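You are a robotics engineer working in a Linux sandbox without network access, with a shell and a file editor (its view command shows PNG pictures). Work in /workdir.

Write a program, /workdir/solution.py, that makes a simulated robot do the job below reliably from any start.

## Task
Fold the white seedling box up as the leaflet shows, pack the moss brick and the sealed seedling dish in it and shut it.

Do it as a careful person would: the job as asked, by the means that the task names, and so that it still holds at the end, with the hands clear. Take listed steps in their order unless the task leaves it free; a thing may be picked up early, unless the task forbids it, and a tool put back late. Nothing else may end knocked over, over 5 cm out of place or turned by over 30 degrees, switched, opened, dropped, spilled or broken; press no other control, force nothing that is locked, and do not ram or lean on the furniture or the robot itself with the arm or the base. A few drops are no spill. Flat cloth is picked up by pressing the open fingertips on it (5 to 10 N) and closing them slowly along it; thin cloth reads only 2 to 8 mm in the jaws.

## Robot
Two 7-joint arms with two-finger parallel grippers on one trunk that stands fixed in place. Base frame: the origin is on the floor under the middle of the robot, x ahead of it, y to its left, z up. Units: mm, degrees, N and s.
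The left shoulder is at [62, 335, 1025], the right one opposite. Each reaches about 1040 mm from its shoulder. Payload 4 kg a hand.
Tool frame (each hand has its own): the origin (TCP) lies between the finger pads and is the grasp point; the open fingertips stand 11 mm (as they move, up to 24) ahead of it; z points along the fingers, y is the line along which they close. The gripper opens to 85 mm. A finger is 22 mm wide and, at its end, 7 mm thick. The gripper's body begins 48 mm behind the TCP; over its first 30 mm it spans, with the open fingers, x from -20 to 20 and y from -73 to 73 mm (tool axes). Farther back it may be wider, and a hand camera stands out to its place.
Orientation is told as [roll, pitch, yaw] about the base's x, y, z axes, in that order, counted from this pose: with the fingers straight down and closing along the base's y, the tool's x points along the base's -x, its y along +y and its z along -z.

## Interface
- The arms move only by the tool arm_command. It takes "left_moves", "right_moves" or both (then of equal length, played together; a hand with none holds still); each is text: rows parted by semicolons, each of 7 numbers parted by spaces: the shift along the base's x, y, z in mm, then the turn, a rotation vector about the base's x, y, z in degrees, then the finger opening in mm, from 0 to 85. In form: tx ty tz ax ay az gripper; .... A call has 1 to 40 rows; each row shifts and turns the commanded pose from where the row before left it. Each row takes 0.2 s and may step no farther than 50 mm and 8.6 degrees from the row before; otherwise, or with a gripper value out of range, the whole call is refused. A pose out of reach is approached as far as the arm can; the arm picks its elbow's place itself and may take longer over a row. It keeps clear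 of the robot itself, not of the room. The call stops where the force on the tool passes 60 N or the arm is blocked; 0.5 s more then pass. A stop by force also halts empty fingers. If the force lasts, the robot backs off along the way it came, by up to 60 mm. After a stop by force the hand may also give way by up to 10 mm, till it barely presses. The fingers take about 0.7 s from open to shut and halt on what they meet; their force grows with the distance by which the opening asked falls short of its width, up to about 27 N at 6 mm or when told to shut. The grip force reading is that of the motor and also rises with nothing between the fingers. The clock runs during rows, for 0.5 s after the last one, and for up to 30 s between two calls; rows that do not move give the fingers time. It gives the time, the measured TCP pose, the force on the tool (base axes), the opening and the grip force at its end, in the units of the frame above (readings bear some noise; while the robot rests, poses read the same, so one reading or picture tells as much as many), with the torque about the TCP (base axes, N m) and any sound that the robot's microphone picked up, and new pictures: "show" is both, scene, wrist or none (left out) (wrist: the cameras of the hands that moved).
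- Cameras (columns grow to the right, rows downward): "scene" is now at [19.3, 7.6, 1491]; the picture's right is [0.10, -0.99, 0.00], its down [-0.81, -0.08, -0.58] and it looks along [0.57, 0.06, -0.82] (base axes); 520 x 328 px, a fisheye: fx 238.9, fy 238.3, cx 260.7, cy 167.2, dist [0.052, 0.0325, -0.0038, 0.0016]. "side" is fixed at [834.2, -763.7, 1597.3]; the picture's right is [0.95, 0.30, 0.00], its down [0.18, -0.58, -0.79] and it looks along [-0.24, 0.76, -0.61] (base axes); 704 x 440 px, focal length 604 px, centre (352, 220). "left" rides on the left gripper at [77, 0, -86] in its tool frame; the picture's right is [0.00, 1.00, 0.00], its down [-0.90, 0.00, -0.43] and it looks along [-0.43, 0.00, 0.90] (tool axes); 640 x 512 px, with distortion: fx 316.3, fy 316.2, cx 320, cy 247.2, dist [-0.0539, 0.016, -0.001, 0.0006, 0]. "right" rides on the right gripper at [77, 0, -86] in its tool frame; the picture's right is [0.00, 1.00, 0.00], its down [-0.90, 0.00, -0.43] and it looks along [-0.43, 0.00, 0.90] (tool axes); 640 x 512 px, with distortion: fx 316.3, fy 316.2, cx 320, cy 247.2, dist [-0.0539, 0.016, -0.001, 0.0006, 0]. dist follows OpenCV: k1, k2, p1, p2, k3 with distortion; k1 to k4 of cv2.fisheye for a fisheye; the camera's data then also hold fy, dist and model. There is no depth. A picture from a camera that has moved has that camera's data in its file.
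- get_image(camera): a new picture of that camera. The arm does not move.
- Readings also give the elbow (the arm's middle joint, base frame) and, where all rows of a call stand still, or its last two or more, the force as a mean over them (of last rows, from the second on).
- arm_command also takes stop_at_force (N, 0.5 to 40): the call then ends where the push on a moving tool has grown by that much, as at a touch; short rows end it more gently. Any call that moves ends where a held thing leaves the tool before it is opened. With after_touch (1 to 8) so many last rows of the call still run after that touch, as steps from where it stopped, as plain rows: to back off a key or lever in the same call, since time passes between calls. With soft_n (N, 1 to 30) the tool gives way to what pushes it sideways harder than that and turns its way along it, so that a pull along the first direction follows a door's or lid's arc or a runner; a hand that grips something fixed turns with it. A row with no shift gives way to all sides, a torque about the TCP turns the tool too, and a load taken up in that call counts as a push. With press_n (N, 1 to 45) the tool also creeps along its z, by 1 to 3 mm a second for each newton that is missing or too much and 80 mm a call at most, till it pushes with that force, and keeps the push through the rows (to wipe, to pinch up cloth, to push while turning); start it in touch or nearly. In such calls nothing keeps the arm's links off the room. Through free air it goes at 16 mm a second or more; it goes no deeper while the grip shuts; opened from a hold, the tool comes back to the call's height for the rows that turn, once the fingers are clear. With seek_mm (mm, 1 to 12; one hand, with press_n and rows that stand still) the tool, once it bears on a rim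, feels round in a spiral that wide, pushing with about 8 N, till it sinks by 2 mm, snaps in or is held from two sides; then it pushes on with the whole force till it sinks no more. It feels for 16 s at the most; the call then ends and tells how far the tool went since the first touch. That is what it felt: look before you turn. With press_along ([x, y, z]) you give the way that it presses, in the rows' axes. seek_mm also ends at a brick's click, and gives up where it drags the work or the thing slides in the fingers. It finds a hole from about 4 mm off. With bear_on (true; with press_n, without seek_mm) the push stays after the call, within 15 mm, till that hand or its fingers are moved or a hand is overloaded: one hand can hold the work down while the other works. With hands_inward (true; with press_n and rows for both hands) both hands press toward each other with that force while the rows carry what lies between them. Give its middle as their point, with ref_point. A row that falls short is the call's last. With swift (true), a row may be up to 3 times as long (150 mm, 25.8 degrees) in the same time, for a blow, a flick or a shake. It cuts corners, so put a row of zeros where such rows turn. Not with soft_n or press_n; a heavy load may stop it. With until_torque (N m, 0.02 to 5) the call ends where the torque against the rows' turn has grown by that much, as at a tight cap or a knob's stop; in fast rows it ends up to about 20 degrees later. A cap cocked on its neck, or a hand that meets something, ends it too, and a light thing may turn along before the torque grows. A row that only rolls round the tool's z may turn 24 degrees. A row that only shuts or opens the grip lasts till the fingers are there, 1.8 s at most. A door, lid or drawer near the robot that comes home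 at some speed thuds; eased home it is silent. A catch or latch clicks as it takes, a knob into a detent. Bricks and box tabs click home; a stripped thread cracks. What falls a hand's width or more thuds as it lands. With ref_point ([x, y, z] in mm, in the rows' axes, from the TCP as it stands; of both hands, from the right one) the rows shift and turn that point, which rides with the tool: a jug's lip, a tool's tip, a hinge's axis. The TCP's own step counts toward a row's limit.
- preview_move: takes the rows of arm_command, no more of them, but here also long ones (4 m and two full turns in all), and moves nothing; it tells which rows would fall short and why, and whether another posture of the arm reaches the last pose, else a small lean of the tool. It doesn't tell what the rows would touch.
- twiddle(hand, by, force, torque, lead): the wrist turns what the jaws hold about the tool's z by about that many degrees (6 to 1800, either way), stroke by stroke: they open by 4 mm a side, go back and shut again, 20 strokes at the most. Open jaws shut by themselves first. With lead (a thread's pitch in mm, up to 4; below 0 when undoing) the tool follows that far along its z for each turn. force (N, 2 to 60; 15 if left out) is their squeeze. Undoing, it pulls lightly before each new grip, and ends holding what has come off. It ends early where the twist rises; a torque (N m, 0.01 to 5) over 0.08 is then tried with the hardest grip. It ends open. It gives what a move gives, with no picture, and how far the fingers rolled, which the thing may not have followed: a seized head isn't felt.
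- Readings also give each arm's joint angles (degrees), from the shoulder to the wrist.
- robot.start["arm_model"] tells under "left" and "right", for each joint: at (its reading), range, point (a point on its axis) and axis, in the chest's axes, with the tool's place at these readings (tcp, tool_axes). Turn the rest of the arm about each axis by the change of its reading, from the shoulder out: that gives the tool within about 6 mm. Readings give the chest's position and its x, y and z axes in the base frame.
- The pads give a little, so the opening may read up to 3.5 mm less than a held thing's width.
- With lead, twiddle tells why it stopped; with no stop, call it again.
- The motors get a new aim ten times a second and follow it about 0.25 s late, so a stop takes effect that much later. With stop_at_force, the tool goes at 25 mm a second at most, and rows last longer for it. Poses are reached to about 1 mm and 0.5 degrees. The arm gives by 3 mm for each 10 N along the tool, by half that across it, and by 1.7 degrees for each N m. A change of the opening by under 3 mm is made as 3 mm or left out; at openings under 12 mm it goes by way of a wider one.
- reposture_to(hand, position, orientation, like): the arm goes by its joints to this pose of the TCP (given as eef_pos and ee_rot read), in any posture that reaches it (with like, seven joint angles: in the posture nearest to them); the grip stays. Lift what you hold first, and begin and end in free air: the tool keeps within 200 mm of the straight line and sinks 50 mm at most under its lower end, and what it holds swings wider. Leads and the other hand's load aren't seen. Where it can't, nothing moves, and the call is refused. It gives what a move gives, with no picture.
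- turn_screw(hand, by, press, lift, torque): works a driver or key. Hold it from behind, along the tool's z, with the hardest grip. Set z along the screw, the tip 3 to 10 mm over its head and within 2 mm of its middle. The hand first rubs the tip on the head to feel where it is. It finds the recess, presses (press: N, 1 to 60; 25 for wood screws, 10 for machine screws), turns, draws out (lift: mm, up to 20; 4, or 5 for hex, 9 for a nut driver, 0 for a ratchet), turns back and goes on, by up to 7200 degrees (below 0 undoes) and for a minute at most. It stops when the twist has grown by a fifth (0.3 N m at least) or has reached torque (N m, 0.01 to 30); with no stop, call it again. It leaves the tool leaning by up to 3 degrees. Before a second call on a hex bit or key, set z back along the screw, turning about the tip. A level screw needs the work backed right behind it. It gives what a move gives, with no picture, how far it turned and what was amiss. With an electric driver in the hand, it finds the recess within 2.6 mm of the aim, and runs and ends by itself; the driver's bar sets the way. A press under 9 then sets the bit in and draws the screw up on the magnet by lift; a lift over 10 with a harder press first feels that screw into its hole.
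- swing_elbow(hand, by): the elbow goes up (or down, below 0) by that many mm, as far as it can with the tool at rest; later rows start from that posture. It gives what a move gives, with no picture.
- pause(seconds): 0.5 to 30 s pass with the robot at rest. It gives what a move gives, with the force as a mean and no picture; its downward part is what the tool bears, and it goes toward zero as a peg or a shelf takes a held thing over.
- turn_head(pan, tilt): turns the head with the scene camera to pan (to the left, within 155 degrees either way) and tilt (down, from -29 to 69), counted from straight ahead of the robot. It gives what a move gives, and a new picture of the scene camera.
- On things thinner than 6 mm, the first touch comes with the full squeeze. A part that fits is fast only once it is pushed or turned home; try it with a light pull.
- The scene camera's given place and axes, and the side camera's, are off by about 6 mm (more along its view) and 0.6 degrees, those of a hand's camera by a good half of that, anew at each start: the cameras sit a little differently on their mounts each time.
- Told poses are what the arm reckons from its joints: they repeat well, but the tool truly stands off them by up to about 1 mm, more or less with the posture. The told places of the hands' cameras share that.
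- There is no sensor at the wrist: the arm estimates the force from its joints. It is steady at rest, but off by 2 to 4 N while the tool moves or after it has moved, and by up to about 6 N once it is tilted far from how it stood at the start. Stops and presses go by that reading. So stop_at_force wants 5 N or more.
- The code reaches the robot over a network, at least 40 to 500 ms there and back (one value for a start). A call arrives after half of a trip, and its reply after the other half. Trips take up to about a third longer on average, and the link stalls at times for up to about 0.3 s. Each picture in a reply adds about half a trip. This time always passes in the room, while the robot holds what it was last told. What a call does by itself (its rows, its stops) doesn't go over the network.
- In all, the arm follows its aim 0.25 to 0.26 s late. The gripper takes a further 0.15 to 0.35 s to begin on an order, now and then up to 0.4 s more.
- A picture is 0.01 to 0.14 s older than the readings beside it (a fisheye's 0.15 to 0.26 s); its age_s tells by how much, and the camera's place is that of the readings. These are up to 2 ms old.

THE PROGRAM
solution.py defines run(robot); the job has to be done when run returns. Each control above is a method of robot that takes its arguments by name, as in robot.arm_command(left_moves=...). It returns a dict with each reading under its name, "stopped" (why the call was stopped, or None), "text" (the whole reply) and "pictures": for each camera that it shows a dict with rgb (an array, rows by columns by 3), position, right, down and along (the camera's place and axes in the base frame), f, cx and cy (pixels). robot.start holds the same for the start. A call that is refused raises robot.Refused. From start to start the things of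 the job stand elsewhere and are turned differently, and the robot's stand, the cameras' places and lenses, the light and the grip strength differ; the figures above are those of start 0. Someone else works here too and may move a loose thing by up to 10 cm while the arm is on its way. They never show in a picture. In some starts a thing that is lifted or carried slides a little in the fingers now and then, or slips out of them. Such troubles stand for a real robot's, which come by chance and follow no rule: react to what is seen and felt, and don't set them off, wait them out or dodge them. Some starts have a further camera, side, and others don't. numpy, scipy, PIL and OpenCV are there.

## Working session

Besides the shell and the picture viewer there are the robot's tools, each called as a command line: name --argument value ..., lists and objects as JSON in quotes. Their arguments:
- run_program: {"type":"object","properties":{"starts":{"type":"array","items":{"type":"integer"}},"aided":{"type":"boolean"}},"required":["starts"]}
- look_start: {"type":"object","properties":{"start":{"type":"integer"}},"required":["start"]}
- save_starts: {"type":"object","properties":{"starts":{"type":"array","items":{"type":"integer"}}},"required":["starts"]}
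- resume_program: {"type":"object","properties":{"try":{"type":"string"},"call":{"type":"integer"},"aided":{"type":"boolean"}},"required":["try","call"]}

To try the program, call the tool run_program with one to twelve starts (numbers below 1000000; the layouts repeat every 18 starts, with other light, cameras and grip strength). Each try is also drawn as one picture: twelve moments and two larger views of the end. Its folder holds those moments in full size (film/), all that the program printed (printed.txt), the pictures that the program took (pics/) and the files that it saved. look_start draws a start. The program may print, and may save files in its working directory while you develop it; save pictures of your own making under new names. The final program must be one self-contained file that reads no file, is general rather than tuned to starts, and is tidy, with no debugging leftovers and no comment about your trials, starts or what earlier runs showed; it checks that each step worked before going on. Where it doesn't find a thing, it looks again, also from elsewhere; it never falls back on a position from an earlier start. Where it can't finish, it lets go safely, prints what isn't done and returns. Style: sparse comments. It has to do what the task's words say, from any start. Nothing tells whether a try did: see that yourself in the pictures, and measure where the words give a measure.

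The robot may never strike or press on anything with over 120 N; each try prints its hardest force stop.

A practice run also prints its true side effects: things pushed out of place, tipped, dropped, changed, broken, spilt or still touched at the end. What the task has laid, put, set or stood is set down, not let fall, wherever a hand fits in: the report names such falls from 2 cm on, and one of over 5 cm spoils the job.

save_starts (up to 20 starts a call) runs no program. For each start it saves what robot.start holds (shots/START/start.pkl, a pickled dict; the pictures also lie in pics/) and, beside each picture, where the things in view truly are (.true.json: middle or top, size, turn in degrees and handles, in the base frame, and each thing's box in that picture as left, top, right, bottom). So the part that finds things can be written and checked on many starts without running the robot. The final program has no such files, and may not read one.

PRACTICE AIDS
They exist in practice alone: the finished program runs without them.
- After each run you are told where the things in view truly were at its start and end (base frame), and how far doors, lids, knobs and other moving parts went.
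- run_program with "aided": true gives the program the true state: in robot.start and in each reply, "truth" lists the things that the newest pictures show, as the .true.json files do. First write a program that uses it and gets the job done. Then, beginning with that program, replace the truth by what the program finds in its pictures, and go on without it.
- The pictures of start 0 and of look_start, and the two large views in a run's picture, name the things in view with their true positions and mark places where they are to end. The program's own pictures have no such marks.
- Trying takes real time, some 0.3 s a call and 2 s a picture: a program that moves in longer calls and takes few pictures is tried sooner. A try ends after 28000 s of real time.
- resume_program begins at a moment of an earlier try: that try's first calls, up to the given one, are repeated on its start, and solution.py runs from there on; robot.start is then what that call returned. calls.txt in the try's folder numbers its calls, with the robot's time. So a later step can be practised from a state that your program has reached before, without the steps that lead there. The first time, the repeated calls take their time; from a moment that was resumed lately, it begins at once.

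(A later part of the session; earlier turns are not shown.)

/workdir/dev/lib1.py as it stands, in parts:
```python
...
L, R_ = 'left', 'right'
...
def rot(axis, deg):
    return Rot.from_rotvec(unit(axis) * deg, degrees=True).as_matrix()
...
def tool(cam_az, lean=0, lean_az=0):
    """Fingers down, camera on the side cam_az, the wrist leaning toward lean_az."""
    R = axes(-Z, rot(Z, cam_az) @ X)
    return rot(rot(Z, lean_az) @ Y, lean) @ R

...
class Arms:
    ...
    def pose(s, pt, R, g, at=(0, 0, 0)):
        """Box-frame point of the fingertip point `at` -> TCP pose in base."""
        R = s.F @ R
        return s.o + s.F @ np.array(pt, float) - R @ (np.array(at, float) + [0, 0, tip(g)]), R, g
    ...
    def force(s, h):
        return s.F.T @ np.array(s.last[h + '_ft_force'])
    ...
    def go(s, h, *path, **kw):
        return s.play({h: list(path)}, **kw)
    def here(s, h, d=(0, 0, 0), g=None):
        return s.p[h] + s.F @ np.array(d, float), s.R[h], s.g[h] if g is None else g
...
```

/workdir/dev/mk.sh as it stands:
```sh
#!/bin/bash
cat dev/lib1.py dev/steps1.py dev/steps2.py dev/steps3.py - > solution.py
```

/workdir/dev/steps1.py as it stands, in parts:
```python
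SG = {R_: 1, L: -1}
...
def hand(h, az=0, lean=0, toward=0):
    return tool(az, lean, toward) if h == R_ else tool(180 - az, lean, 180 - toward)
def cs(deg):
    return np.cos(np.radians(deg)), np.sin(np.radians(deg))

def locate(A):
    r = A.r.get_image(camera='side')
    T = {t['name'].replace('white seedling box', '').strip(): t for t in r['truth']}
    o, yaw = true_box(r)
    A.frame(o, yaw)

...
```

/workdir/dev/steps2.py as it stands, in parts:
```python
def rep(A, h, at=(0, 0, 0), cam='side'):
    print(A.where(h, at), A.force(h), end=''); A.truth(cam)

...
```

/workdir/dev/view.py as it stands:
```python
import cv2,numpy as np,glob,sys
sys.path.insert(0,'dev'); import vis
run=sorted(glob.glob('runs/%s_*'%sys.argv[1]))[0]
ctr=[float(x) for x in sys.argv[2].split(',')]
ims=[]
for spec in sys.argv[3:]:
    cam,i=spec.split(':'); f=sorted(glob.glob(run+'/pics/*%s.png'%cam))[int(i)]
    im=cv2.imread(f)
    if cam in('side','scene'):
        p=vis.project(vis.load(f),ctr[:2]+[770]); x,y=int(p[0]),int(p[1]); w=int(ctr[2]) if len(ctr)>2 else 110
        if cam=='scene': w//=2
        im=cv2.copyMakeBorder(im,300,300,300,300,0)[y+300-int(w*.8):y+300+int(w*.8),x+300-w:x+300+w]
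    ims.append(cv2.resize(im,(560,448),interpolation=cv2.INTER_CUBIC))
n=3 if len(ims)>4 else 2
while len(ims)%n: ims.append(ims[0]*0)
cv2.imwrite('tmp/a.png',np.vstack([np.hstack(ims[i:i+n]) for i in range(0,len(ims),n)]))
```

resume_program --try "runs/044_start13" --call 215 --aided true

```text
start 13: the program ran to its end; ended at 319 s after 55 calls; force stops 0; side effects: none; picture: runs/047_start13/film.png
truly, at the start (base frame, mm): white seedling box middle [478.0, 129.0, 741.0], turned -78.0 degrees; moss brick middle [712.0, -54.0, 748.0], turned 27.0 degrees; white seedling box inside top [479.0, 129.0, 743.0], turned -78.0 degrees; sealed seedling dish middle [546.0, -74.0, 748.0], turned 115.0 degrees; white seedling box right side middle [500.0, 24.0, 741.0], turned to 0.0 degrees (shut 90.0, open 0.0); red vent plug middle [728.0, -170.0, 750.0], turned 135.0 degrees; white seedling box right front ear middle [413.0, 6.0, 741.0], turned to -0.0 degrees (shut 90.0, open 0.0); white seedling box left side middle [456.0, 234.0, 741.0], turned to 0.0 degrees (shut 90.0, open 0.0); white seedling box right back ear middle [584.0, 42.0, 741.0], turned to 0.0 degrees (shut 90.0, open 0.0); white seedling box left back ear middle [541.0, 251.0, 741.0], turned to 0.0 degrees (shut 90.0, open 0.0); white seedling box left front ear middle [369.0, 216.0, 741.0], turned to -0.0 degrees (shut 90.0, open 0.0); white seedling box back wall middle [563.0, 147.0, 741.0], turned to -0.0 degrees (shut 90.0, open 0.0); red vent plug middle [774.0, -216.0, 750.0], turned 135.0 degrees; white seedling box left lid wing middle [626.0, 259.0, 741.0], turned to 0.0 degrees (shut 90.0, open 0.0); white seedling box front wall middle [392.0, 111.0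, 741.0], turned to -0.0 degrees (shut 90.0, open 0.0); white seedling box right lid wing middle [666.0, 69.0, 741.0], turned to 0.0 degrees (shut 90.0, open 0.0)
truly, at the end (base frame, mm): white seedling box middle [411.0, 95.0, 741.0], turned -79.0 degrees; moss brick middle [712.0, -54.0, 748.0], turned 27.0 degrees; white seedling box inside top [412.0, 95.0, 743.0], turned -79.0 degrees; sealed seedling dish middle [546.0, -74.0, 748.0], turned 115.0 degrees; white seedling box left lid wing middle [534.0, 202.0, 817.0], turned to 90.6 degrees (shut 90.0, open 0.0); white seedling box wall top middle [348.0, 83.0, 783.0], turned to 81.1 degrees (shut 90.0, open 0.0); white seedling box inner wall middle [352.0, 84.0, 763.0], turned to 97.8 degrees (shut 90.0, open 0.0); white seedling box front wall middle [345.0, 82.0, 762.0], turned to 89.3 degrees (shut 90.0, open 0.0); white seedling box right side middle [427.0, 9.0, 762.0], turned to 88.4 degrees (shut 90.0, open 0.0); white seedling box left side middle [394.0, 180.0, 762.0], turned to 88.4 degrees (shut 90.0, open 0.0); white seedling box left back ear middle [460.0, 169.0, 762.0], turned to 92.2 degrees (shut 90.0, open 0.0); white seedling box right back ear middle [484.0, 44.0, 762.0], turned to 92.0 degrees (shut 90.0, open 0.0); white seedling box right front ear middle [360.0, 23.0, 763.0], turned to 89.5 degrees (shut 90.0, open 0.0); white seedling box left front ear middle [337.0, 143.0, 763.0], turned to 89.5 degrees (shut 90.0, open 0.0); white seedling box back wall middle [492.0, 111.0, 754.0], turned to 37.1 degrees (shut 90.0, open 0.0); white seedling box lid middle [556.0, 123.0, 804.0], turned to 0.2 degrees (shut 90.0, open 0.0)
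truly, parts that move: white seedling box right side turns from 90 (shut) to 0 (open) degrees: 0 at the start, 0 to 88.5 on the way, 88.4 at the end; white seedling box right front ear turns from 90 (shut) to 0 (open) degrees: -0 at the start, -0 to 89.5 on the way, 89.5 at the end; white seedling box left side turns from 90 (shut) to 0 (open) degrees: 0 at the start, 0 to 88.5 on the way, 88.4 at the end; white seedling box right back ear turns from 90 (shut) to 0 (open) degrees: 0 at the start, 0 to 92.1 on the way, 92 at the end; white seedling box left back ear turns from 90 (shut) to 0 (open) degrees: 0 at the start, 0 to 92.2 on the way, 92.2 at the end; white seedling box left front ear turns from 90 (shut) to 0 (open) degrees: -0 at the start, -0 to 89.5 on the way, 89.5 at the end; white seedling box back wall turns from 90 (shut) to 0 (open) degrees: -0 at the start, -0 to 37.1 on the way, 37.1 at the end; white seedling box left lid wing turns from 90 (shut) to 0 (open) degrees: 0 at the start, 0 to 172 on the way, 90.6 at the end
[ 72.2 180.8   9.4] [3.8 0.9 5.7]   T ([424.0, 97.0, 781.0], -79.0, 37) BACK 37 FRONT 89 INNER 98 Lbe 92 Ls 88 Rbe 92 Rw 162 Rs 88 TOP 81
[ 71.  181.    5.3] [ 3.8 -2.4  8.8]   T ([424.0, 97.0, 781.0], -79.0, 37) BACK 37 FRONT 89 INNER 98 Lbe 92 Ls 88 Rbe 92 Rw 172 Rs 88 TOP 81
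[114.  180.6  67.1] [ 0.7 -0.4  1.1]   T ([424.0, 97.0, 781.0], -79.0, 37) BACK 37 FRONT 89 INNER 98 Lbe 92 Ls 88 Rbe 92 Rw 91 Rs 88 TOP 81
[-72.3 181.2   9.2] [-3.1  0.9  3.7]   T ([425.0, 97.0, 781.0], -79.0, 37) BACK 37 FRONT 89 INNER 98 Lbe 92 Lw 162 Ls 88 Rbe 92 Rw 91 Rs 88 TOP 81
[-71.1 181.2   5.3] [-3.4 -1.3  8.3]   T ([425.0, 97.0, 781.0], -79.0, 37) BACK 37 FRONT 89 INNER 98 Lbe 92 Lw 172 Ls 88 Rbe 92 Rw 91 Rs 88 TOP 81
[-114.2  180.1   67.2] [2.1 0.3 0. ]   T ([425.0, 97.0, 781.0], -79.0, 37) BACK 37 FRONT 89 INNER 98 Lbe 92 Lw 91 Ls 88 Rbe 92 Rw 91 Rs 88 TOP 81
[-16.7 219.8   8.5] [1.6 3.7 2.5]   T ([424.0, 98.0, 781.0], -79.0, 37) BACK 36 FRONT 89 INNER 98 Lbe 92 Lw 91 Ls 88 FLAP 164 Rbe 92 Rw 91 Rs 88 TOP 81
[-16.7 218.7   5.7] [0.4 0.2 7.6]   T ([424.0, 98.0, 781.0], -79.0, 37) BACK 36 FRONT 89 INNER 98 Lbe 92 Lw 91 Ls 88 FLAP 172 Rbe 92 Rw 91 Rs 88 TOP 81
[-17.5 260.9  66.3] [-0.9 -0.3 -0.9]   T ([424.0, 98.0, 781.0], -79.0, 37) BACK 36 FRONT 89 INNER 98 Lbe 92 Lw 91 Ls 88 FLAP 92 Rbe 92 Rw 91 Rs 88 TOP 81
[ 0.1 28.5  4.9] [ 2.3 -0.   1.7]   T ([411.0, 95.0, 741.0], -79.0, 0) BACK 37 FRONT 89 INNER 98 Lbe 92 Lw 91 Ls 88 FLAP 92 Rbe 92 Rw 91 Rs 88 TOP 81
[ -0.2  -0.3 119.7] [0.7 1.2 0. ]   T ([411.0, 95.0, 741.0], -79.0, 0) BACK 37 FRONT 89 INNER 98 Lbe 92 Lw 91 Ls 88 FLAP 92 Rbe 92 Rw 91 Rs 88 TOP 81
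```

```bash
cd /workdir && cat >> dev/steps3.py <<'E'

def lid_pt(b, l, r, off=1.4):
    t = b + l
    return np.array([66.5, 1.4]) + 41 * np.array(cs(b)) + r * np.array(cs(t)) + off * np.array([cs(t)[1], -cs(t)[0]])

def close1(A, H=R_, N=L):
    R = tool(270, 28, 270)
    PH = lambda a, g: A.pose([SG[H] * 86.5, -37 - a * cs(28)[1], 28 + a * cs(28)[0]], R, g)
    A.go(H, A.pose([100, -20, 170], hand(H, 0), 30), A.pose([100, -50, 150], hand(H, -45), 30), PH(70, 30), PH(0, 30), *[PH(0, 0)] * 3, quiet=True)
    A.go(H, A.here(H, [0, 0, -4]), quiet=True)
    print(A.last[H + '_grip_width'], end=''); rep(A, H)
    RN = tool(90)
    def P(b, l, back=0):
        if l == 0 and b < 90:
            q = lid_pt(b, 0, 124) - [0, 18]
        else:
            q = lid_pt(b, l, 105)
        return A.pose([-10, q[0] + back, q[1]], RN, 0, (-11, 0, 0))
    A.go(N, A.pose([-100, 230, 200], tool(135), 0), A.pose([-10, 230, 200], RN, 0), P(37, 0, 20), P(37, 0), quiet=True)
    A.go(N, *[P(b, 0) for b in range(45, 90, 7)], P(90, 0), quiet=True)
    rep(A, N)
    for l in (20, 35, 46):
        A.go(N, P(90, l - 10), P(90, l - 5), P(90, l), quiet=True)
        print(A.force(H), end=''); rep(A, N)
    A.go(H, *[PH(0, 20)] * 3, PH(60, 20), quiet=True)
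    rep(A, N)
    for l in (60, 68, 74, 80, 86):
        A.go(N, P(90, l - 5), P(90, l), quiet=True)
        rep(A, N)
E
dev/mk.sh <<'E'
def run(robot):
    A = Arms(robot)
    A.g = {L: 0, R_: 0}
    locate(A)
    close1(A)
    robot.get_image(camera='scene')
    robot.get_image(camera='right')
E
tail -1 runs/047_start13/calls.txt
```

```text
270 319.3 s get_image
```

resume_program --try "runs/047_start13" --call 270 --aided true

```text
start 13: the program ran to its end; ended at 350 s after 27 calls; force stops 0; side effects: seedling box lid is still touched; picture: runs/048_start13/film.png
truly, at the start (base frame, mm): white seedling box middle [478.0, 129.0, 741.0], turned -78.0 degrees; moss brick middle [712.0, -54.0, 748.0], turned 27.0 degrees; white seedling box inside top [479.0, 129.0, 743.0], turned -78.0 degrees; sealed seedling dish middle [546.0, -74.0, 748.0], turned 115.0 degrees; white seedling box right side middle [500.0, 24.0, 741.0], turned to 0.0 degrees (shut 90.0, open 0.0); red vent plug middle [728.0, -170.0, 750.0], turned 135.0 degrees; white seedling box right front ear middle [413.0, 6.0, 741.0], turned to -0.0 degrees (shut 90.0, open 0.0); white seedling box left side middle [456.0, 234.0, 741.0], turned to 0.0 degrees (shut 90.0, open 0.0); white seedling box right back ear middle [584.0, 42.0, 741.0], turned to 0.0 degrees (shut 90.0, open 0.0); white seedling box left back ear middle [541.0, 251.0, 741.0], turned to 0.0 degrees (shut 90.0, open 0.0); white seedling box left front ear middle [369.0, 216.0, 741.0], turned to -0.0 degrees (shut 90.0, open 0.0); white seedling box back wall middle [563.0, 147.0, 741.0], turned to -0.0 degrees (shut 90.0, open 0.0); red vent plug middle [774.0, -216.0, 750.0], turned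 135.0 degrees; white seedling box left lid wing middle [626.0, 259.0, 741.0], turned to 0.0 degrees (shut 90.0, open 0.0); white seedling box front wall middle [392.0, 111.0, 741.0], turned to -0.0 degrees (shut 90.0, open 0.0); white seedling box right lid wing middle [666.0, 69.0, 741.0], turned to 0.0 degrees (shut 90.0, open 0.0)
truly, at the end (base frame, mm): white seedling box middle [399.0, 105.0, 741.0], turned -57.0 degrees; moss brick middle [712.0, -54.0, 748.0], turned 27.0 degrees; sealed seedling dish middle [546.0, -74.0, 748.0], turned 115.0 degrees; white seedling box lid middle [402.0, 108.0, 788.0], turned to 84.3 degrees (shut 90.0, open 0.0); white seedling box wall top middle [345.0, 70.0, 783.0], turned to 81.1 degrees (shut 90.0, open 0.0); white seedling box lid flap middle [340.0, 67.0, 784.0], turned to 41.4 degrees (shut 90.0, open 0.0); white seedling box inner wall middle [349.0, 73.0, 763.0], turned to 97.8 degrees (shut 90.0, open 0.0); white seedling box front wall middle [343.0, 69.0, 762.0], turned to 89.3 degrees (shut 90.0, open 0.0); white seedling box left lid wing middle [354.0, 174.0, 773.0], turned to 90.6 degrees (shut 90.0, open 0.0); white seedling box right lid wing middle [444.0, 37.0, 773.0], turned to 90.8 degrees (shut 90.0, open 0.0); white seedling box back wall middle [454.0, 142.0, 762.0], turned to 90.7 degrees (shut 90.0, open 0.0); white seedling box left side middle [351.0, 178.0, 762.0], turned to 88.4 degrees (shut 90.0, open 0.0); white seedling box right side middle [446.0, 33.0, 762.0], turned to 89.0 degrees (shut 90.0, open 0.0); white seedling box left back ear middle [416.0, 193.0, 762.0], turned to 92.2 degrees (shut 90.0, open 0.0); white seedling box right back ear middle [485.0, 86.0, 762.0], turned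 to 92.0 degrees (shut 90.0, open 0.0); red vent plug middle [728.0, -170.0, 750.0], turned 135.0 degrees
truly, parts that move: white seedling box right side turns from 90 (shut) to 0 (open) degrees: 0 at the start, 0 to 89 on the way, 89 at the end; white seedling box right front ear turns from 90 (shut) to 0 (open) degrees: -0 at the start, -0 to -0 on the way, -0 at the end; white seedling box left side turns from 90 (shut) to 0 (open) degrees: 0 at the start, 0 to 88.5 on the way, 88.4 at the end; white seedling box right back ear turns from 90 (shut) to 0 (open) degrees: 0 at the start, 0 to 92.1 on the way, 92 at the end; white seedling box left back ear turns from 90 (shut) to 0 (open) degrees: 0 at the start, 0 to 92.2 on the way, 92.2 at the end; white seedling box left front ear turns from 90 (shut) to 0 (open) degrees: -0 at the start, -0 to -0 on the way, -0 at the end; white seedling box back wall turns from 90 (shut) to 0 (open) degrees: -0 at the start, -0 to 90.7 on the way, 90.7 at the end; white seedling box left lid wing turns from 90 (shut) to 0 (open) degrees: 0 at the start, 0 to 172 on the way, 90.6 at the end
3.2[ 86.8 -36.6  27. ] [ 4.2 -1.5  8.9]   T ([410.0, 95.0, 741.0], -79.0, 0) BACK 37 FRONT 89 INNER 98 Lbe 92 Lw 91 Ls 88 FLAP 92 Rbe 92 Rw 91 Rs 89 TOP 81
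[-10.3  78.4 147.7] [ 0.8  2.4 -0.8]   T ([410.0, 95.0, 742.0], -79.0, 0) BACK 85 FRONT 89 INNER 98 Lbe 92 Lw 91 Ls 88 LID 6 FLAP 92 Rbe 92 Rw 91 Rs 89 TOP 81
[ 3.7 -1.4  8.4][-10.3  42.7 141.5] [ 0.7  2.6 -0.6]   T ([410.0, 96.0, 742.0], -78.0, 0) BACK 91 FRONT 89 INNER 98 Lbe 92 Lw 91 Ls 88 LID 19 FLAP 92 Rbe 92 Rw 91 Rs 89 TOP 81
[ 3.3 -1.3  8.6][ -9.9  17.6 129.9] [0.3 3.3 0.6]   T ([410.0, 96.0, 742.0], -78.0, 0) BACK 91 FRONT 89 INNER 98 Lbe 92 Lw 91 Ls 88 LID 34 FLAP 92 Rbe 92 Rw 91 Rs 89 TOP 81
[ 3.4 -1.2  8.2][-10.1   1.7 116.5] [0.4 3.4 1.2]   T ([410.0, 96.0, 742.0], -78.0, 0) BACK 91 FRONT 89 INNER 98 Lbe 92 Lw 91 Ls 88 LID 45 FLAP 92 Rbe 92 Rw 91 Rs 89 TOP 81
[ -9.9   1.9 117. ] [1.1 2.  1.2]   T ([396.0, 93.0, 741.0], -77.0, 0) BACK 91 FRONT 89 INNER 98 Lbe 92 Lw 91 Ls 88 LID 39 FLAP 92 Rbe 92 Rw 91 Rs 89 TOP 81
[-10.8 -11.   99.2] [0.5 4.2 7.6]   T ([391.0, 93.0, 741.0], -74.0, 0) BACK 91 FRONT 89 INNER 98 Lbe 92 Lw 91 Ls 88 LID 50 FLAP 87 Rbe 92 Rw 91 Rs 89 TOP 81
[-12.4 -16.6  86.2] [-5.6  6.2  8.8]   T ([404.0, 92.0, 754.0], -62.0, 9) BACK 91 FRONT 89 INNER 98 Lbe 92 Lw 91 Ls 88 LID 68 FLAP 56 Rbe 92 Rw 91 Rs 89 TOP 81
[-11.7 -22.9  74.4] [-2.4  3.8  4.5]   T ([409.0, 97.0, 763.0], -54.0, 14) BACK 91 FRONT 89 INNER 98 Lbe 92 Lw 91 Ls 88 LID 82 FLAP 13 Rbe 92 Rw 91 Rs 89 TOP 81
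[ -9.7 -26.5  62.4] [1.  0.1 0.6]   T ([399.0, 105.0, 741.0], -57.0, 0) BACK 91 FRONT 89 INNER 98 Lbe 92 Lw 91 Ls 88 LID 78 FLAP 42 Rbe 92 Rw 91 Rs 89 TOP 81
[-10.4 -27.7  51.9] [-0.1  0.2  2.4]   T ([399.0, 105.0, 741.0], -57.0, 0) BACK 91 FRONT 89 INNER 98 Lbe 92 Lw 91 Ls 88 LID 84 FLAP 41 Rbe 92 Rw 91 Rs 89 TOP 81
```

```bash
cd /workdir && ls runs/048_start13/pics/*side.png | wc -l; python3 dev/view.py 048 410,95,110 side:5 side:6 side:7 side:8 side:9 side:-1
```

```text
12
```

View /workdir/tmp/a.png

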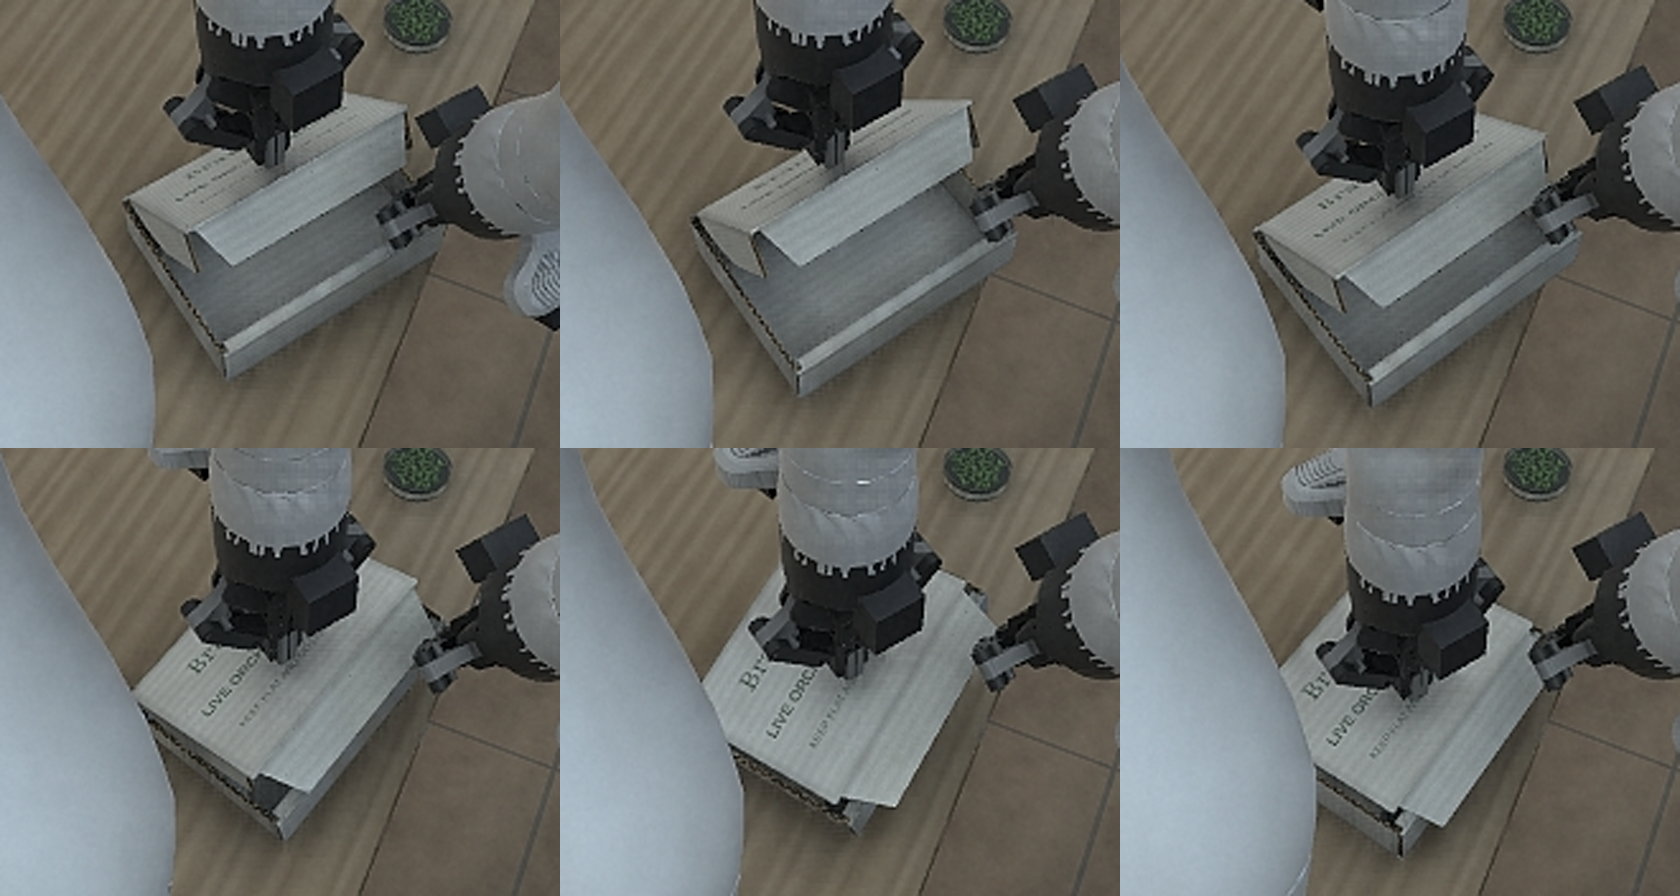

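```bash
cd /workdir && cat >> dev/steps3.py <<'E'

def close2(A, H=R_, N=L):
    R = tool(270, 25, 270)
    PH = lambda a, g: A.pose([SG[H] * 86.5, -35 - a * cs(25)[1], 26 + a * cs(25)[0]], R, g)
    A.go(H, A.pose([100, -20, 170], hand(H, 0), 30), A.pose([100, -50, 150], hand(H, -45), 30), PH(70, 30), PH(0, 30), *[PH(0, 0)] * 3, quiet=True)
    A.go(H, A.here(H, [0, 0, -4]), quiet=True)
    RN = tool(90, 6, 90)
    un = -15 * SG[H]
    def P(b, l, r=110, d=(0, 0)):
        q = (lid_pt(b, 0, 124) - [0, 14] if l == 0 and b < 90 else lid_pt(b, l, r)) + d
        return A.pose([un, *q], RN, 0, (-11, 0, 0))
    A.go(N, A.pose([-100, 230, 200], tool(135), 0), A.pose([-10, 230, 200], RN, 0), P(37, 0, d=(20, 0)), P(37, 0), quiet=True)
    A.go(N, *[P(b, 0) for b in range(45, 90, 7)], *[P(90, l) for l in range(0, 39, 6)], quiet=True)
    rep(A, N)
    top = lambda l: P(90, l, 124.2, (-9, -0.5))
    A.go(N, P(90, 37, 117), P(90, 38, 125), top(38), quiet=True)
    rep(A, N)
    A.go(H, *[PH(0, 20)] * 3, PH(40, 20), A.pose([SG[H] * 170, -110, 110], R, 0), quiet=True)
    rep(A, N)
    for l in (50, 62, 70, 74, 78):
        A.go(N, top(l - 4), top(l), quiet=True)
        rep(A, N)
E
dev/mk.sh <<'E'
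def run(robot):
    A = Arms(robot)
    A.g = {L: 0, R_: 0}
    locate(A)
    close2(A)
    robot.get_image(camera='scene')
E
```

```text
(no output)
```

resume_program --try "runs/047_start13" --call 270 --aided true

```text
start 13: the program ran to its end; ended at 348 s after 21 calls; force stops 0; side effects: seedling box lid is still touched; picture: runs/049_start13/film.png
truly, at the start (base frame, mm): white seedling box middle [478.0, 129.0, 741.0], turned -78.0 degrees; moss brick middle [712.0, -54.0, 748.0], turned 27.0 degrees; white seedling box inside top [479.0, 129.0, 743.0], turned -78.0 degrees; sealed seedling dish middle [546.0, -74.0, 748.0], turned 115.0 degrees; white seedling box right side middle [500.0, 24.0, 741.0], turned to 0.0 degrees (shut 90.0, open 0.0); red vent plug middle [728.0, -170.0, 750.0], turned 135.0 degrees; white seedling box right front ear middle [413.0, 6.0, 741.0], turned to -0.0 degrees (shut 90.0, open 0.0); white seedling box left side middle [456.0, 234.0, 741.0], turned to 0.0 degrees (shut 90.0, open 0.0); white seedling box right back ear middle [584.0, 42.0, 741.0], turned to 0.0 degrees (shut 90.0, open 0.0); white seedling box left back ear middle [541.0, 251.0, 741.0], turned to 0.0 degrees (shut 90.0, open 0.0); white seedling box left front ear middle [369.0, 216.0, 741.0], turned to -0.0 degrees (shut 90.0, open 0.0); white seedling box back wall middle [563.0, 147.0, 741.0], turned to -0.0 degrees (shut 90.0, open 0.0); red vent plug middle [774.0, -216.0, 750.0], turned 135.0 degrees; white seedling box left lid wing middle [626.0, 259.0, 741.0], turned to 0.0 degrees (shut 90.0, open 0.0); white seedling box front wall middle [392.0, 111.0, 741.0], turned to -0.0 degrees (shut 90.0,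 open 0.0); white seedling box right lid wing middle [666.0, 69.0, 741.0], turned to 0.0 degrees (shut 90.0, open 0.0)
truly, at the end (base frame, mm): white seedling box middle [409.0, 96.0, 743.0], turned -78.0 degrees; moss brick middle [712.0, -54.0, 748.0], turned 27.0 degrees; white seedling box inside top [410.0, 96.0, 745.0], turned -78.0 degrees; sealed seedling dish middle [546.0, -74.0, 748.0], turned 115.0 degrees; white seedling box lid flap middle [354.0, 85.0, 800.0], turned to 84.6 degrees (shut 90.0, open 0.0); white seedling box wall top middle [345.0, 83.0, 783.0], turned to 81.1 degrees (shut 90.0, open 0.0); white seedling box lid middle [418.0, 98.0, 801.0], turned to 79.3 degrees (shut 90.0, open 0.0); white seedling box inner wall middle [350.0, 84.0, 763.0], turned to 97.8 degrees (shut 90.0, open 0.0); white seedling box front wall middle [343.0, 82.0, 762.0], turned to 89.2 degrees (shut 90.0, open 0.0); white seedling box left lid wing middle [395.0, 177.0, 787.0], turned to 90.6 degrees (shut 90.0, open 0.0); white seedling box left side middle [390.0, 181.0, 764.0], turned to 88.4 degrees (shut 90.0, open 0.0); white seedling box right lid wing middle [428.0, 17.0, 787.0], turned to 90.8 degrees (shut 90.0, open 0.0); white seedling box right side middle [426.0, 11.0, 764.0], turned to 89.2 degrees (shut 90.0, open 0.0); white seedling box back wall middle [475.0, 110.0, 765.0], turned to 85.1 degrees (shut 90.0, open 0.0); white seedling box left back ear middle [457.0, 171.0, 765.0], turned to 89.0 degrees (shut 90.0, open 0.0); red vent plug middle [728.0, -170.0, 750.0], turned 135.0 degrees
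truly, parts that move: white seedling box right side turns from 90 (shut) to 0 (open) degrees: 0 at the start, 0 to 89.2 on the way, 89.2 at the end; white seedling box right front ear turns from 90 (shut) to 0 (open) degrees: -0 at the start, -0 to 89.5 on the way, 89.5 at the end; white seedling box left side turns from 90 (shut) to 0 (open) degrees: 0 at the start, 0 to 88.4 on the way, 88.4 at the end; white seedling box right back ear turns from 90 (shut) to 0 (open) degrees: 0 at the start, 0 to 92 on the way, 92 at the end; white seedling box left back ear turns from 90 (shut) to 0 (open) degrees: 0 at the start, 0 to 92.2 on the way, 89 at the end; white seedling box left front ear turns from 90 (shut) to 0 (open) degrees: -0 at the start, -0 to 89.5 on the way, 89.5 at the end; white seedling box back wall turns from 90 (shut) to 0 (open) degrees: -0 at the start, -0 to 90.7 on the way, 85.1 at the end; white seedling box left lid wing turns from 90 (shut) to 0 (open) degrees: 0 at the start, 0 to 90.6 on the way, 90.6 at the end
[-15.   13.7 131.9] [0.3 1.9 0.6]   T ([409.0, 96.0, 741.0], -78.0, 0) BACK 91 FRONT 89 INNER 98 Lbe 92 Lw 91 LID 34 FLAP 92 Rbe 92 Rfe 90 Rw 91 Rs 89 TOP 81
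[-15.2  -7.3 139.8] [0.6 2.4 0. ]   T ([409.0, 96.0, 741.0], -78.0, 0) BACK 91 FRONT 89 INNER 98 Lfe 90 Lw 91 LID 37 FLAP 92 Rbe 92 Rfe 90 Rw 91 Rs 89 TOP 81
[-15.3  -7.7 140.2] [1.  1.3 1.7]   T ([409.0, 95.0, 741.0], -78.0, 0) BACK 91 FRONT 89 INNER 98 Lbe 92 Lfe 90 Lw 91 Ls 88 LID 37 FLAP 92 Rfe 90 Rw 91 TOP 81
[-15.3 -26.2 122. ] [1.4 0.9 0.5]   T ([409.0, 96.0, 741.0], -78.0, 0) BACK 91 FRONT 89 INNER 98 Lbe 92 Lfe 90 Lw 91 Ls 88 LID 49 FLAP 92 Rfe 90 Rw 91 TOP 81
[-15.1 -41.5 100.4] [1.6 1.2 1.8]   T ([409.0, 96.0, 741.0], -78.0, 0) BACK 91 FRONT 89 INNER 98 Lfe 90 Lw 91 Ls 88 LID 62 FLAP 92 Rfe 90 Rw 91 Rs 89 TOP 81
[-15.3 -48.2  85.1] [0.3 1.3 1.4]   T ([409.0, 96.0, 741.0], -78.0, 0) BACK 91 FRONT 89 INNER 98 Lfe 90 Lw 91 Ls 88 LID 70 FLAP 92 Rfe 90 Rw 91 Rs 89 TOP 81
[-15.1 -51.   77.4] [-0.3 -0.   2.7]   T ([409.0, 96.0, 741.0], -78.0, 0) BACK 91 FRONT 89 INNER 98 Lfe 90 Lw 91 Ls 88 LID 73 FLAP 92 Rfe 90 Rw 91 Rs 89 TOP 81
[-15.  -49.2  76.1] [-3.8  2.6 18.6]   T ([409.0, 96.0, 743.0], -78.0, 1) BACK 85 FRONT 89 INNER 98 Lfe 90 Lw 91 Ls 88 LID 79 FLAP 85 Rfe 90 Rw 91 Rs 89 TOP 81
```

```bash
cd /workdir && tail -8 runs/049_start13/calls.txt | tr '\n' '|'; cat >> dev/steps3.py <<'E'

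def tuck(A, H=R_, N=L):
    RN = tool(90, 6, 90)
    un = -15 * SG[H]
    top = lambda l, r=124.2: A.pose([un, *(lid_pt(90, l, r) + (-9, -0.5))], RN, 0, (-11, 0, 0))
    R = rot(Y, 12 * SG[H]) @ tool(270, 25, 270)
    PH = lambda v, z: A.pose([SG[H] * 50, v, z], R, 0, (-11, 0, 0))
    A.go(H, PH(-100, 80), PH(-70, 58), PH(-53, 58), quiet=True)
    rep(A, H)
    for l in (74, 78):
        A.go(N, top(l), quiet=True)
        rep(A, N)
    A.go(H, PH(-80, 65), PH(-120, 110), quiet=True)
    for l in (82, 86, 89, 91, 93):
        A.go(N, top(l, 124.2 - (l - 78) * 1.5), quiet=True)
        rep(A, N)
    A.go(N, A.here(N, [0, 0, 6]), quiet=True)
    rep(A, N)
    A.go(N, A.here(N, [0, 0, 14]), quiet=True)
    rep(A, N)
E
dev/mk.sh <<'E'
def run(robot):
    A = Arms(robot)
    A.g = {L: 0, R_: 0}
    locate(A)
    tuck(A)
    robot.get_image(camera='scene')
E
```

```text
284 344.4 s get_image|285 345.5 s arm_command|286 345.6 s get_image|287 346.6 s arm_command|288 346.7 s get_image|289 347.7 s arm_command|290 347.8 s get_image|291 348.0 s get_image|
```

resume_program --try "runs/049_start13" --call 286 --aided true

```text
start 13: the program ran to its end; ended at 358 s after 23 calls; force stops 4, the hardest at 67 N; side effects: seedling box lid is still touched; picture: runs/050_start13/film.png
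truly, at the start (base frame, mm): white seedling box middle [478.0, 129.0, 741.0], turned -78.0 degrees; moss brick middle [712.0, -54.0, 748.0], turned 27.0 degrees; white seedling box inside top [479.0, 129.0, 743.0], turned -78.0 degrees; sealed seedling dish middle [546.0, -74.0, 748.0], turned 115.0 degrees; white seedling box right side middle [500.0, 24.0, 741.0], turned to 0.0 degrees (shut 90.0, open 0.0); red vent plug middle [728.0, -170.0, 750.0], turned 135.0 degrees; white seedling box right front ear middle [413.0, 6.0, 741.0], turned to -0.0 degrees (shut 90.0, open 0.0); white seedling box left side middle [456.0, 234.0, 741.0], turned to 0.0 degrees (shut 90.0, open 0.0); white seedling box right back ear middle [584.0, 42.0, 741.0], turned to 0.0 degrees (shut 90.0, open 0.0); white seedling box left back ear middle [541.0, 251.0, 741.0], turned to 0.0 degrees (shut 90.0, open 0.0); white seedling box left front ear middle [369.0, 216.0, 741.0], turned to -0.0 degrees (shut 90.0, open 0.0); white seedling box back wall middle [563.0, 147.0, 741.0], turned to -0.0 degrees (shut 90.0, open 0.0); red vent plug middle [774.0, -216.0, 750.0], turned 135.0 degrees; white seedling box left lid wing middle [626.0, 259.0, 741.0], turned to 0.0 degrees (shut 90.0, open 0.0); white seedling box front wall middle [392.0, 111.0, 741.0], turned to -0.0 degrees (shut 90.0, open 0.0); white seedling box right lid wing middle [666.0, 69.0, 741.0], turned to 0.0 degrees (shut 90.0, open 0.0)
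truly, at the end (base frame, mm): white seedling box middle [410.0, 99.0, 741.0], turned -75.0 degrees; moss brick middle [712.0, -54.0, 748.0], turned 27.0 degrees; white seedling box inside top [412.0, 100.0, 743.0], turned -75.0 degrees; sealed seedling dish middle [546.0, -74.0, 748.0], turned 115.0 degrees; white seedling box lid flap middle [362.0, 86.0, 818.0], turned to 84.8 degrees (shut 90.0, open 0.0); white seedling box lid middle [424.0, 103.0, 807.0], turned to 71.4 degrees (shut 90.0, open 0.0); white seedling box wall top middle [349.0, 83.0, 782.0], turned to 94.4 degrees (shut 90.0, open 0.0); white seedling box inner wall middle [352.0, 84.0, 762.0], turned to 84.5 degrees (shut 90.0, open 0.0); white seedling box front wall middle [345.0, 82.0, 762.0], turned to 89.3 degrees (shut 90.0, open 0.0); white seedling box left lid wing middle [394.0, 180.0, 794.0], turned to 90.1 degrees (shut 90.0, open 0.0); white seedling box right lid wing middle [436.0, 21.0, 794.0], turned to 90.1 degrees (shut 90.0, open 0.0); white seedling box left side middle [388.0, 183.0, 762.0], turned to 89.6 degrees (shut 90.0, open 0.0); white seedling box right side middle [432.0, 16.0, 762.0], turned to 89.6 degrees (shut 90.0, open 0.0); white seedling box back wall middle [476.0, 117.0, 762.0], turned to 84.8 degrees (shut 90.0, open 0.0); white seedling box left back ear middle [455.0, 177.0, 762.0], turned to 89.2 degrees (shut 90.0, open 0.0); white seedling box right back ear middle [488.0, 54.0, 762.0], turned to 89.2 degrees (shut 90.0, open 0.0)
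truly, parts that move: white seedling box right side turns from 90 (shut) to 0 (open) degrees: 0 at the start, 0 to 89.6 on the way, 89.6 at the end; white seedling box right front ear turns from 90 (shut) to 0 (open) degrees: -0 at the start, -0 to 89.6 on the way, 89.5 at the end; white seedling box left side turns from 90 (shut) to 0 (open) degrees: 0 at the start, 0 to 89.6 on the way, 89.6 at the end; white seedling box right back ear turns from 90 (shut) to 0 (open) degrees: 0 at the start, 0 to 92 on the way, 89.2 at the end; white seedling box left back ear turns from 90 (shut) to 0 (open) degrees: 0 at the start, 0 to 92.2 on the way, 89.2 at the end; white seedling box left front ear turns from 90 (shut) to 0 (open) degrees: -0 at the start, -0 to 89.6 on the way, 89.5 at the end; white seedling box back wall turns from 90 (shut) to 0 (open) degrees: -0 at the start, -0 to 90.7 on the way, 84.8 at the end; white seedling box left lid wing turns from 90 (shut) to 0 (open) degrees: 0 at the start, 0 to 90.6 on the way, 90.1 at the end
 TOP 92
   ** stops so far 1, the hardest at 66 N
   ** stopped in row 1 (left hand) the force on the tool passed its limit at 66 N (the readings are from after the stop); the commanded pose is now the measured one
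left t 352.7 tip [-14.5 -46.2  75.2] err [ 0.5 -2.9 25.2] F [-0.2 -0.8  3.3] g 0.0 stopped in row 1 (left hand): the force on the tool passed its limit a 
[-14.5 -46.2  75.2] [-0.2 -0.8  3.3]   T ([410.0, 99.0, 741.0], -75.0, 0) BACK 85 FRONT 89 INNER 85 Lfe 90 Lw 90 Ls 89 LID 80 FLAP 85 Rfe 90 Rw 90 Rs 89 TOP 94
   ** stops so far 2, the hardest at 67 N
   ** stopped in row 1 (left hand) the force on the tool passed its limit at 67 N (the readings are from after the stop); the commanded pose is now the measured one
left t 353.9 tip [-14.3 -45.7  75. ] err [ 0.7 -6.3 31. ] F [-1.7 -2.   5.1] g 0.0 stopped in row 1 (left hand): the force on the tool passed its limit a 
[-14.3 -45.7  75. ] [-1.7 -2.   5.1]   T ([410.0, 99.0, 741.0], -75.0, 0) BACK 85 FRONT 89 INNER 85 Lfe 90 Lw 90 Ls 90 LID 80 FLAP 85 Rfe 90 Rw 90 Rs 90 TOP 94
   ** stops so far 3, the hardest at 67 N
   ** stopped in row 1 (left hand) the force on the tool passed its limit at 64 N (the readings are from after the stop); the commanded pose is now the measured one
left t 355.0 tip [-14.3 -44.7  74.6] err [ 0.5 -8.2 34.3] F [-1.7 -1.4  6. ] g 0.0 stopped in row 1 (left hand): the force on the tool passed its limit a 
[-14.3 -44.7  74.6] [-1.7 -1.4  6. ]   T ([410.0, 99.0, 741.0], -75.0, 0) BACK 85 FRONT 89 INNER 85 Lfe 90 Lw 90 Ls 90 LID 80 FLAP 85 Rfe 90 Rw 90 Rs 90 TOP 94
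   ** stops so far 4, the hardest at 67 N
   ** stopped in row 1 (left hand) the force on the tool passed its limit at 67 N (the readings are from after the stop); the commanded pose is now the measured one
left t 356.1 tip [-14.2 -43.1  74.5] err [ 0.6 -9.5 37.7] F [-0.7 -1.   4.3] g 0.0 stopped in row 1 (left hand): the force on the tool passed its limit a 
[-14.2 -43.1  74.5] [-0.7 -1.   4.3]   T ([410.0, 99.0, 741.0], -75.0, 0) BACK 85 FRONT 89 INNER 84 Lfe 90 Lw 90 Ls 90 LID 80 FLAP 85 Rfe 90 Rw 90 Rs 90 TOP 94
   ** stops so far 4, the hardest at 67 N
[-14.3 -43.4  79.5] [ 0.9  0.7 -2. ]   T ([410.0, 99.0, 741.0], -75.0, 0) BACK 85 FRONT 89 INNER 84 Lfe 90 Lw 90 Ls 90 LID 77 FLAP 85 Rfe 90 Rw 90 Rs 90 TOP 94
   ** stops so far 4, the hardest at 67 N
[-13.5 -43.9  93.7] [ 0.6  0.3 -2.1]   T ([410.0, 99.0, 741.0], -75.0, 0) BACK 85 FRONT 89 INNER 84 Lfe 90 Lw 90 Ls 90 LID 71 FLAP 85 Rfe 90 Rw 90 Rs 90 TOP 94
```

```bash
cd /workdir && head -8 runs/050_start13/printed.txt | cut -c1-220; python3 dev/view.py 050 410,95,90 side:1 side:2 side:3 side:-1
```

```text
[ 49.5 -63.9  53.3] [ 1.5 -2.5 -0.1]   T ([411.0, 99.0, 741.0], -75.0, 0) BACK 91 FRONT 89 INNER 98 Lfe 90 Lw 91 Ls 88 LID 70 FLAP 94 Rfe 90 Rw 91 Rs 89 TOP 81
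[-14.7 -49.9  77.5] [-0.1  1.3  5. ]   T ([410.0, 100.0, 742.0], -75.0, 0) BACK 90 FRONT 89 INNER 98 Lfe 90 Lw 91 Ls 88 LID 74 FLAP 92 Rfe 90 Rw 91 Rs 89 TOP 81
[-15.  -48.6  76.4] [-2.   3.1 19.5]   T ([410.0, 100.0, 744.0], -75.0, 2) BACK 85 FRONT 89 INNER 98 Lfe 90 Lw 91 Ls 88 LID 79 FLAP 85 Rfe 90 Rw 91 Rs 89 TOP 81
[-14.9 -46.9  74.3] [-9.6  0.7 52.5]   T ([410.0, 99.0, 741.0], -75.0, 0) BACK 85 FRONT 89 INNER 87 Lfe 89 Lw 90 Ls 89 LID 80 FLAP 85 Rfe 90 Rw 90 Rs 89 TOP 92
   ** stops so far 1, the hardest at 66 N
   ** stopped in row 1 (left hand) the force on the tool passed its limit at 66 N (the readings are from after the stop); the commanded pose is now the measured one
left t 352.7 tip [-14.5 -46.2  75.2] err [ 0.5 -2.9 25.2] F [-0.2 -0.8  3.3] g 0.0 stopped in row 1 (left hand): the force on the tool passed its limit a 
[-14.5 -46.2  75.2] [-0.2 -0.8  3.3]   T ([410.0, 99.0, 741.0], -75.0, 0) BACK 85 FRONT 89 INNER 85 Lfe 90 Lw 90 Ls 89 LID 80 FLAP 85 Rfe 90 Rw 90 Rs 89 TOP 94
```

View /workdir/tmp/a.png

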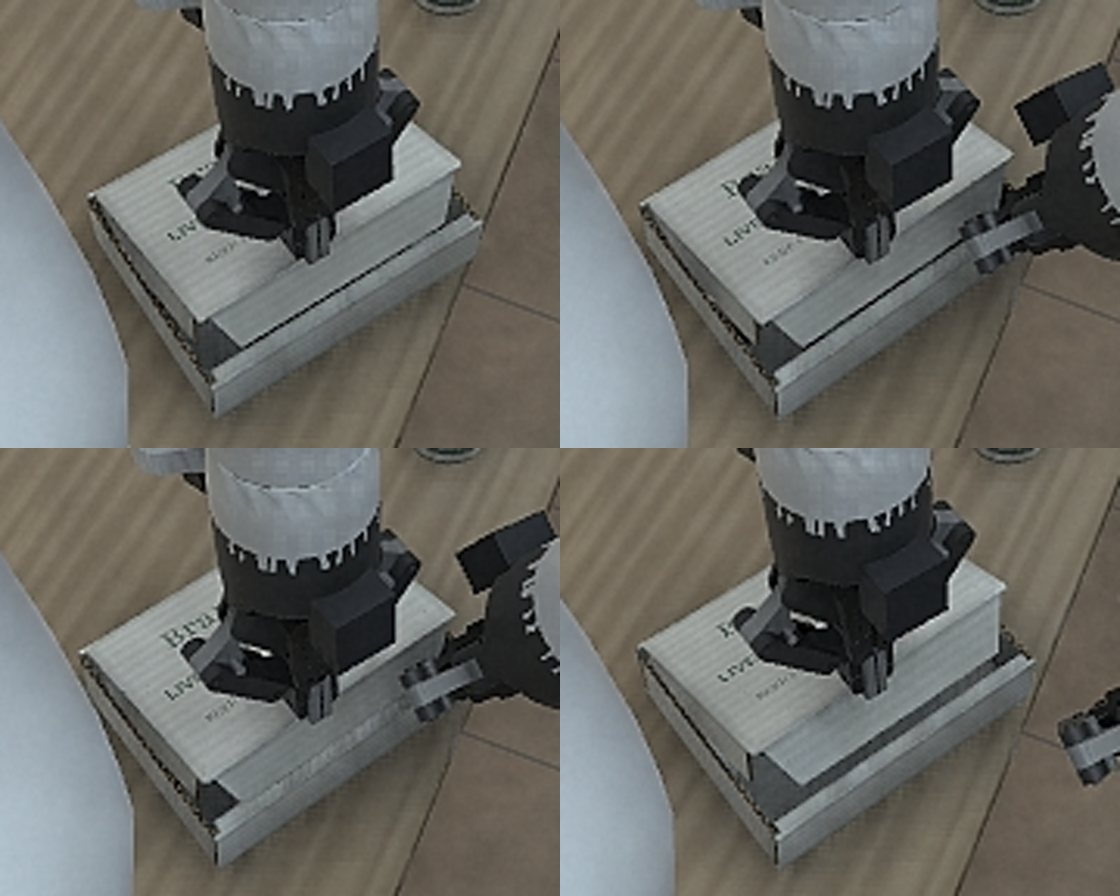

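```bash
cd /workdir && cat >> dev/steps3.py <<'E'

def tuck2(A, H=R_, N=L):
    s = SG[H]
    RN = rot(Y, -18 * s) @ tool(90, 14, 90)
    un = -15 * s
    top = lambda l, r=124.2: A.pose([un, *(lid_pt(90, l, r) + (-7, -0.5))], RN, 0, (-11, -7 * s, 0))
    print(RN @ [0, 1, 0])
    A.go(N, top(70), quiet=True)
    rep(A, N)
    R = tool(270, 28, 270)
    PH = lambda v, z: A.pose([s * 12, v, z], R, 70, (-11, 0, 0))
    A.go(H, PH(-110, 80), PH(-70, 58), PH(-57, 58), quiet=True)
    rep(A, H)
    A.go(H, PH(-52, 58), quiet=True)
    rep(A, H)
    for l in (74, 77):
        A.go(N, top(l), quiet=True)
        rep(A, N)
    if A.force(N)[2] > 8: return
    A.go(H, PH(-80, 65), PH(-120, 110), quiet=True)
    for l in (82, 86, 89, 91, 93):
        A.go(N, top(l, 124.2 - (l - 78) * 0.7), quiet=True)
        rep(A, N)
        if A.force(N)[2] > 25: break
    A.go(N, A.here(N, [0, 0, 8]), quiet=True)
    rep(A, N)
    A.go(N, A.here(N, [0, 0, 14]), quiet=True)
    rep(A, N)
E
dev/mk.sh <<'E'
def run(robot):
    A = Arms(robot)
    A.g = {L: 0, R_: 0}
    locate(A)
    tuck2(A)
    robot.get_image(camera='scene')
E
```

```text
(no output)
```

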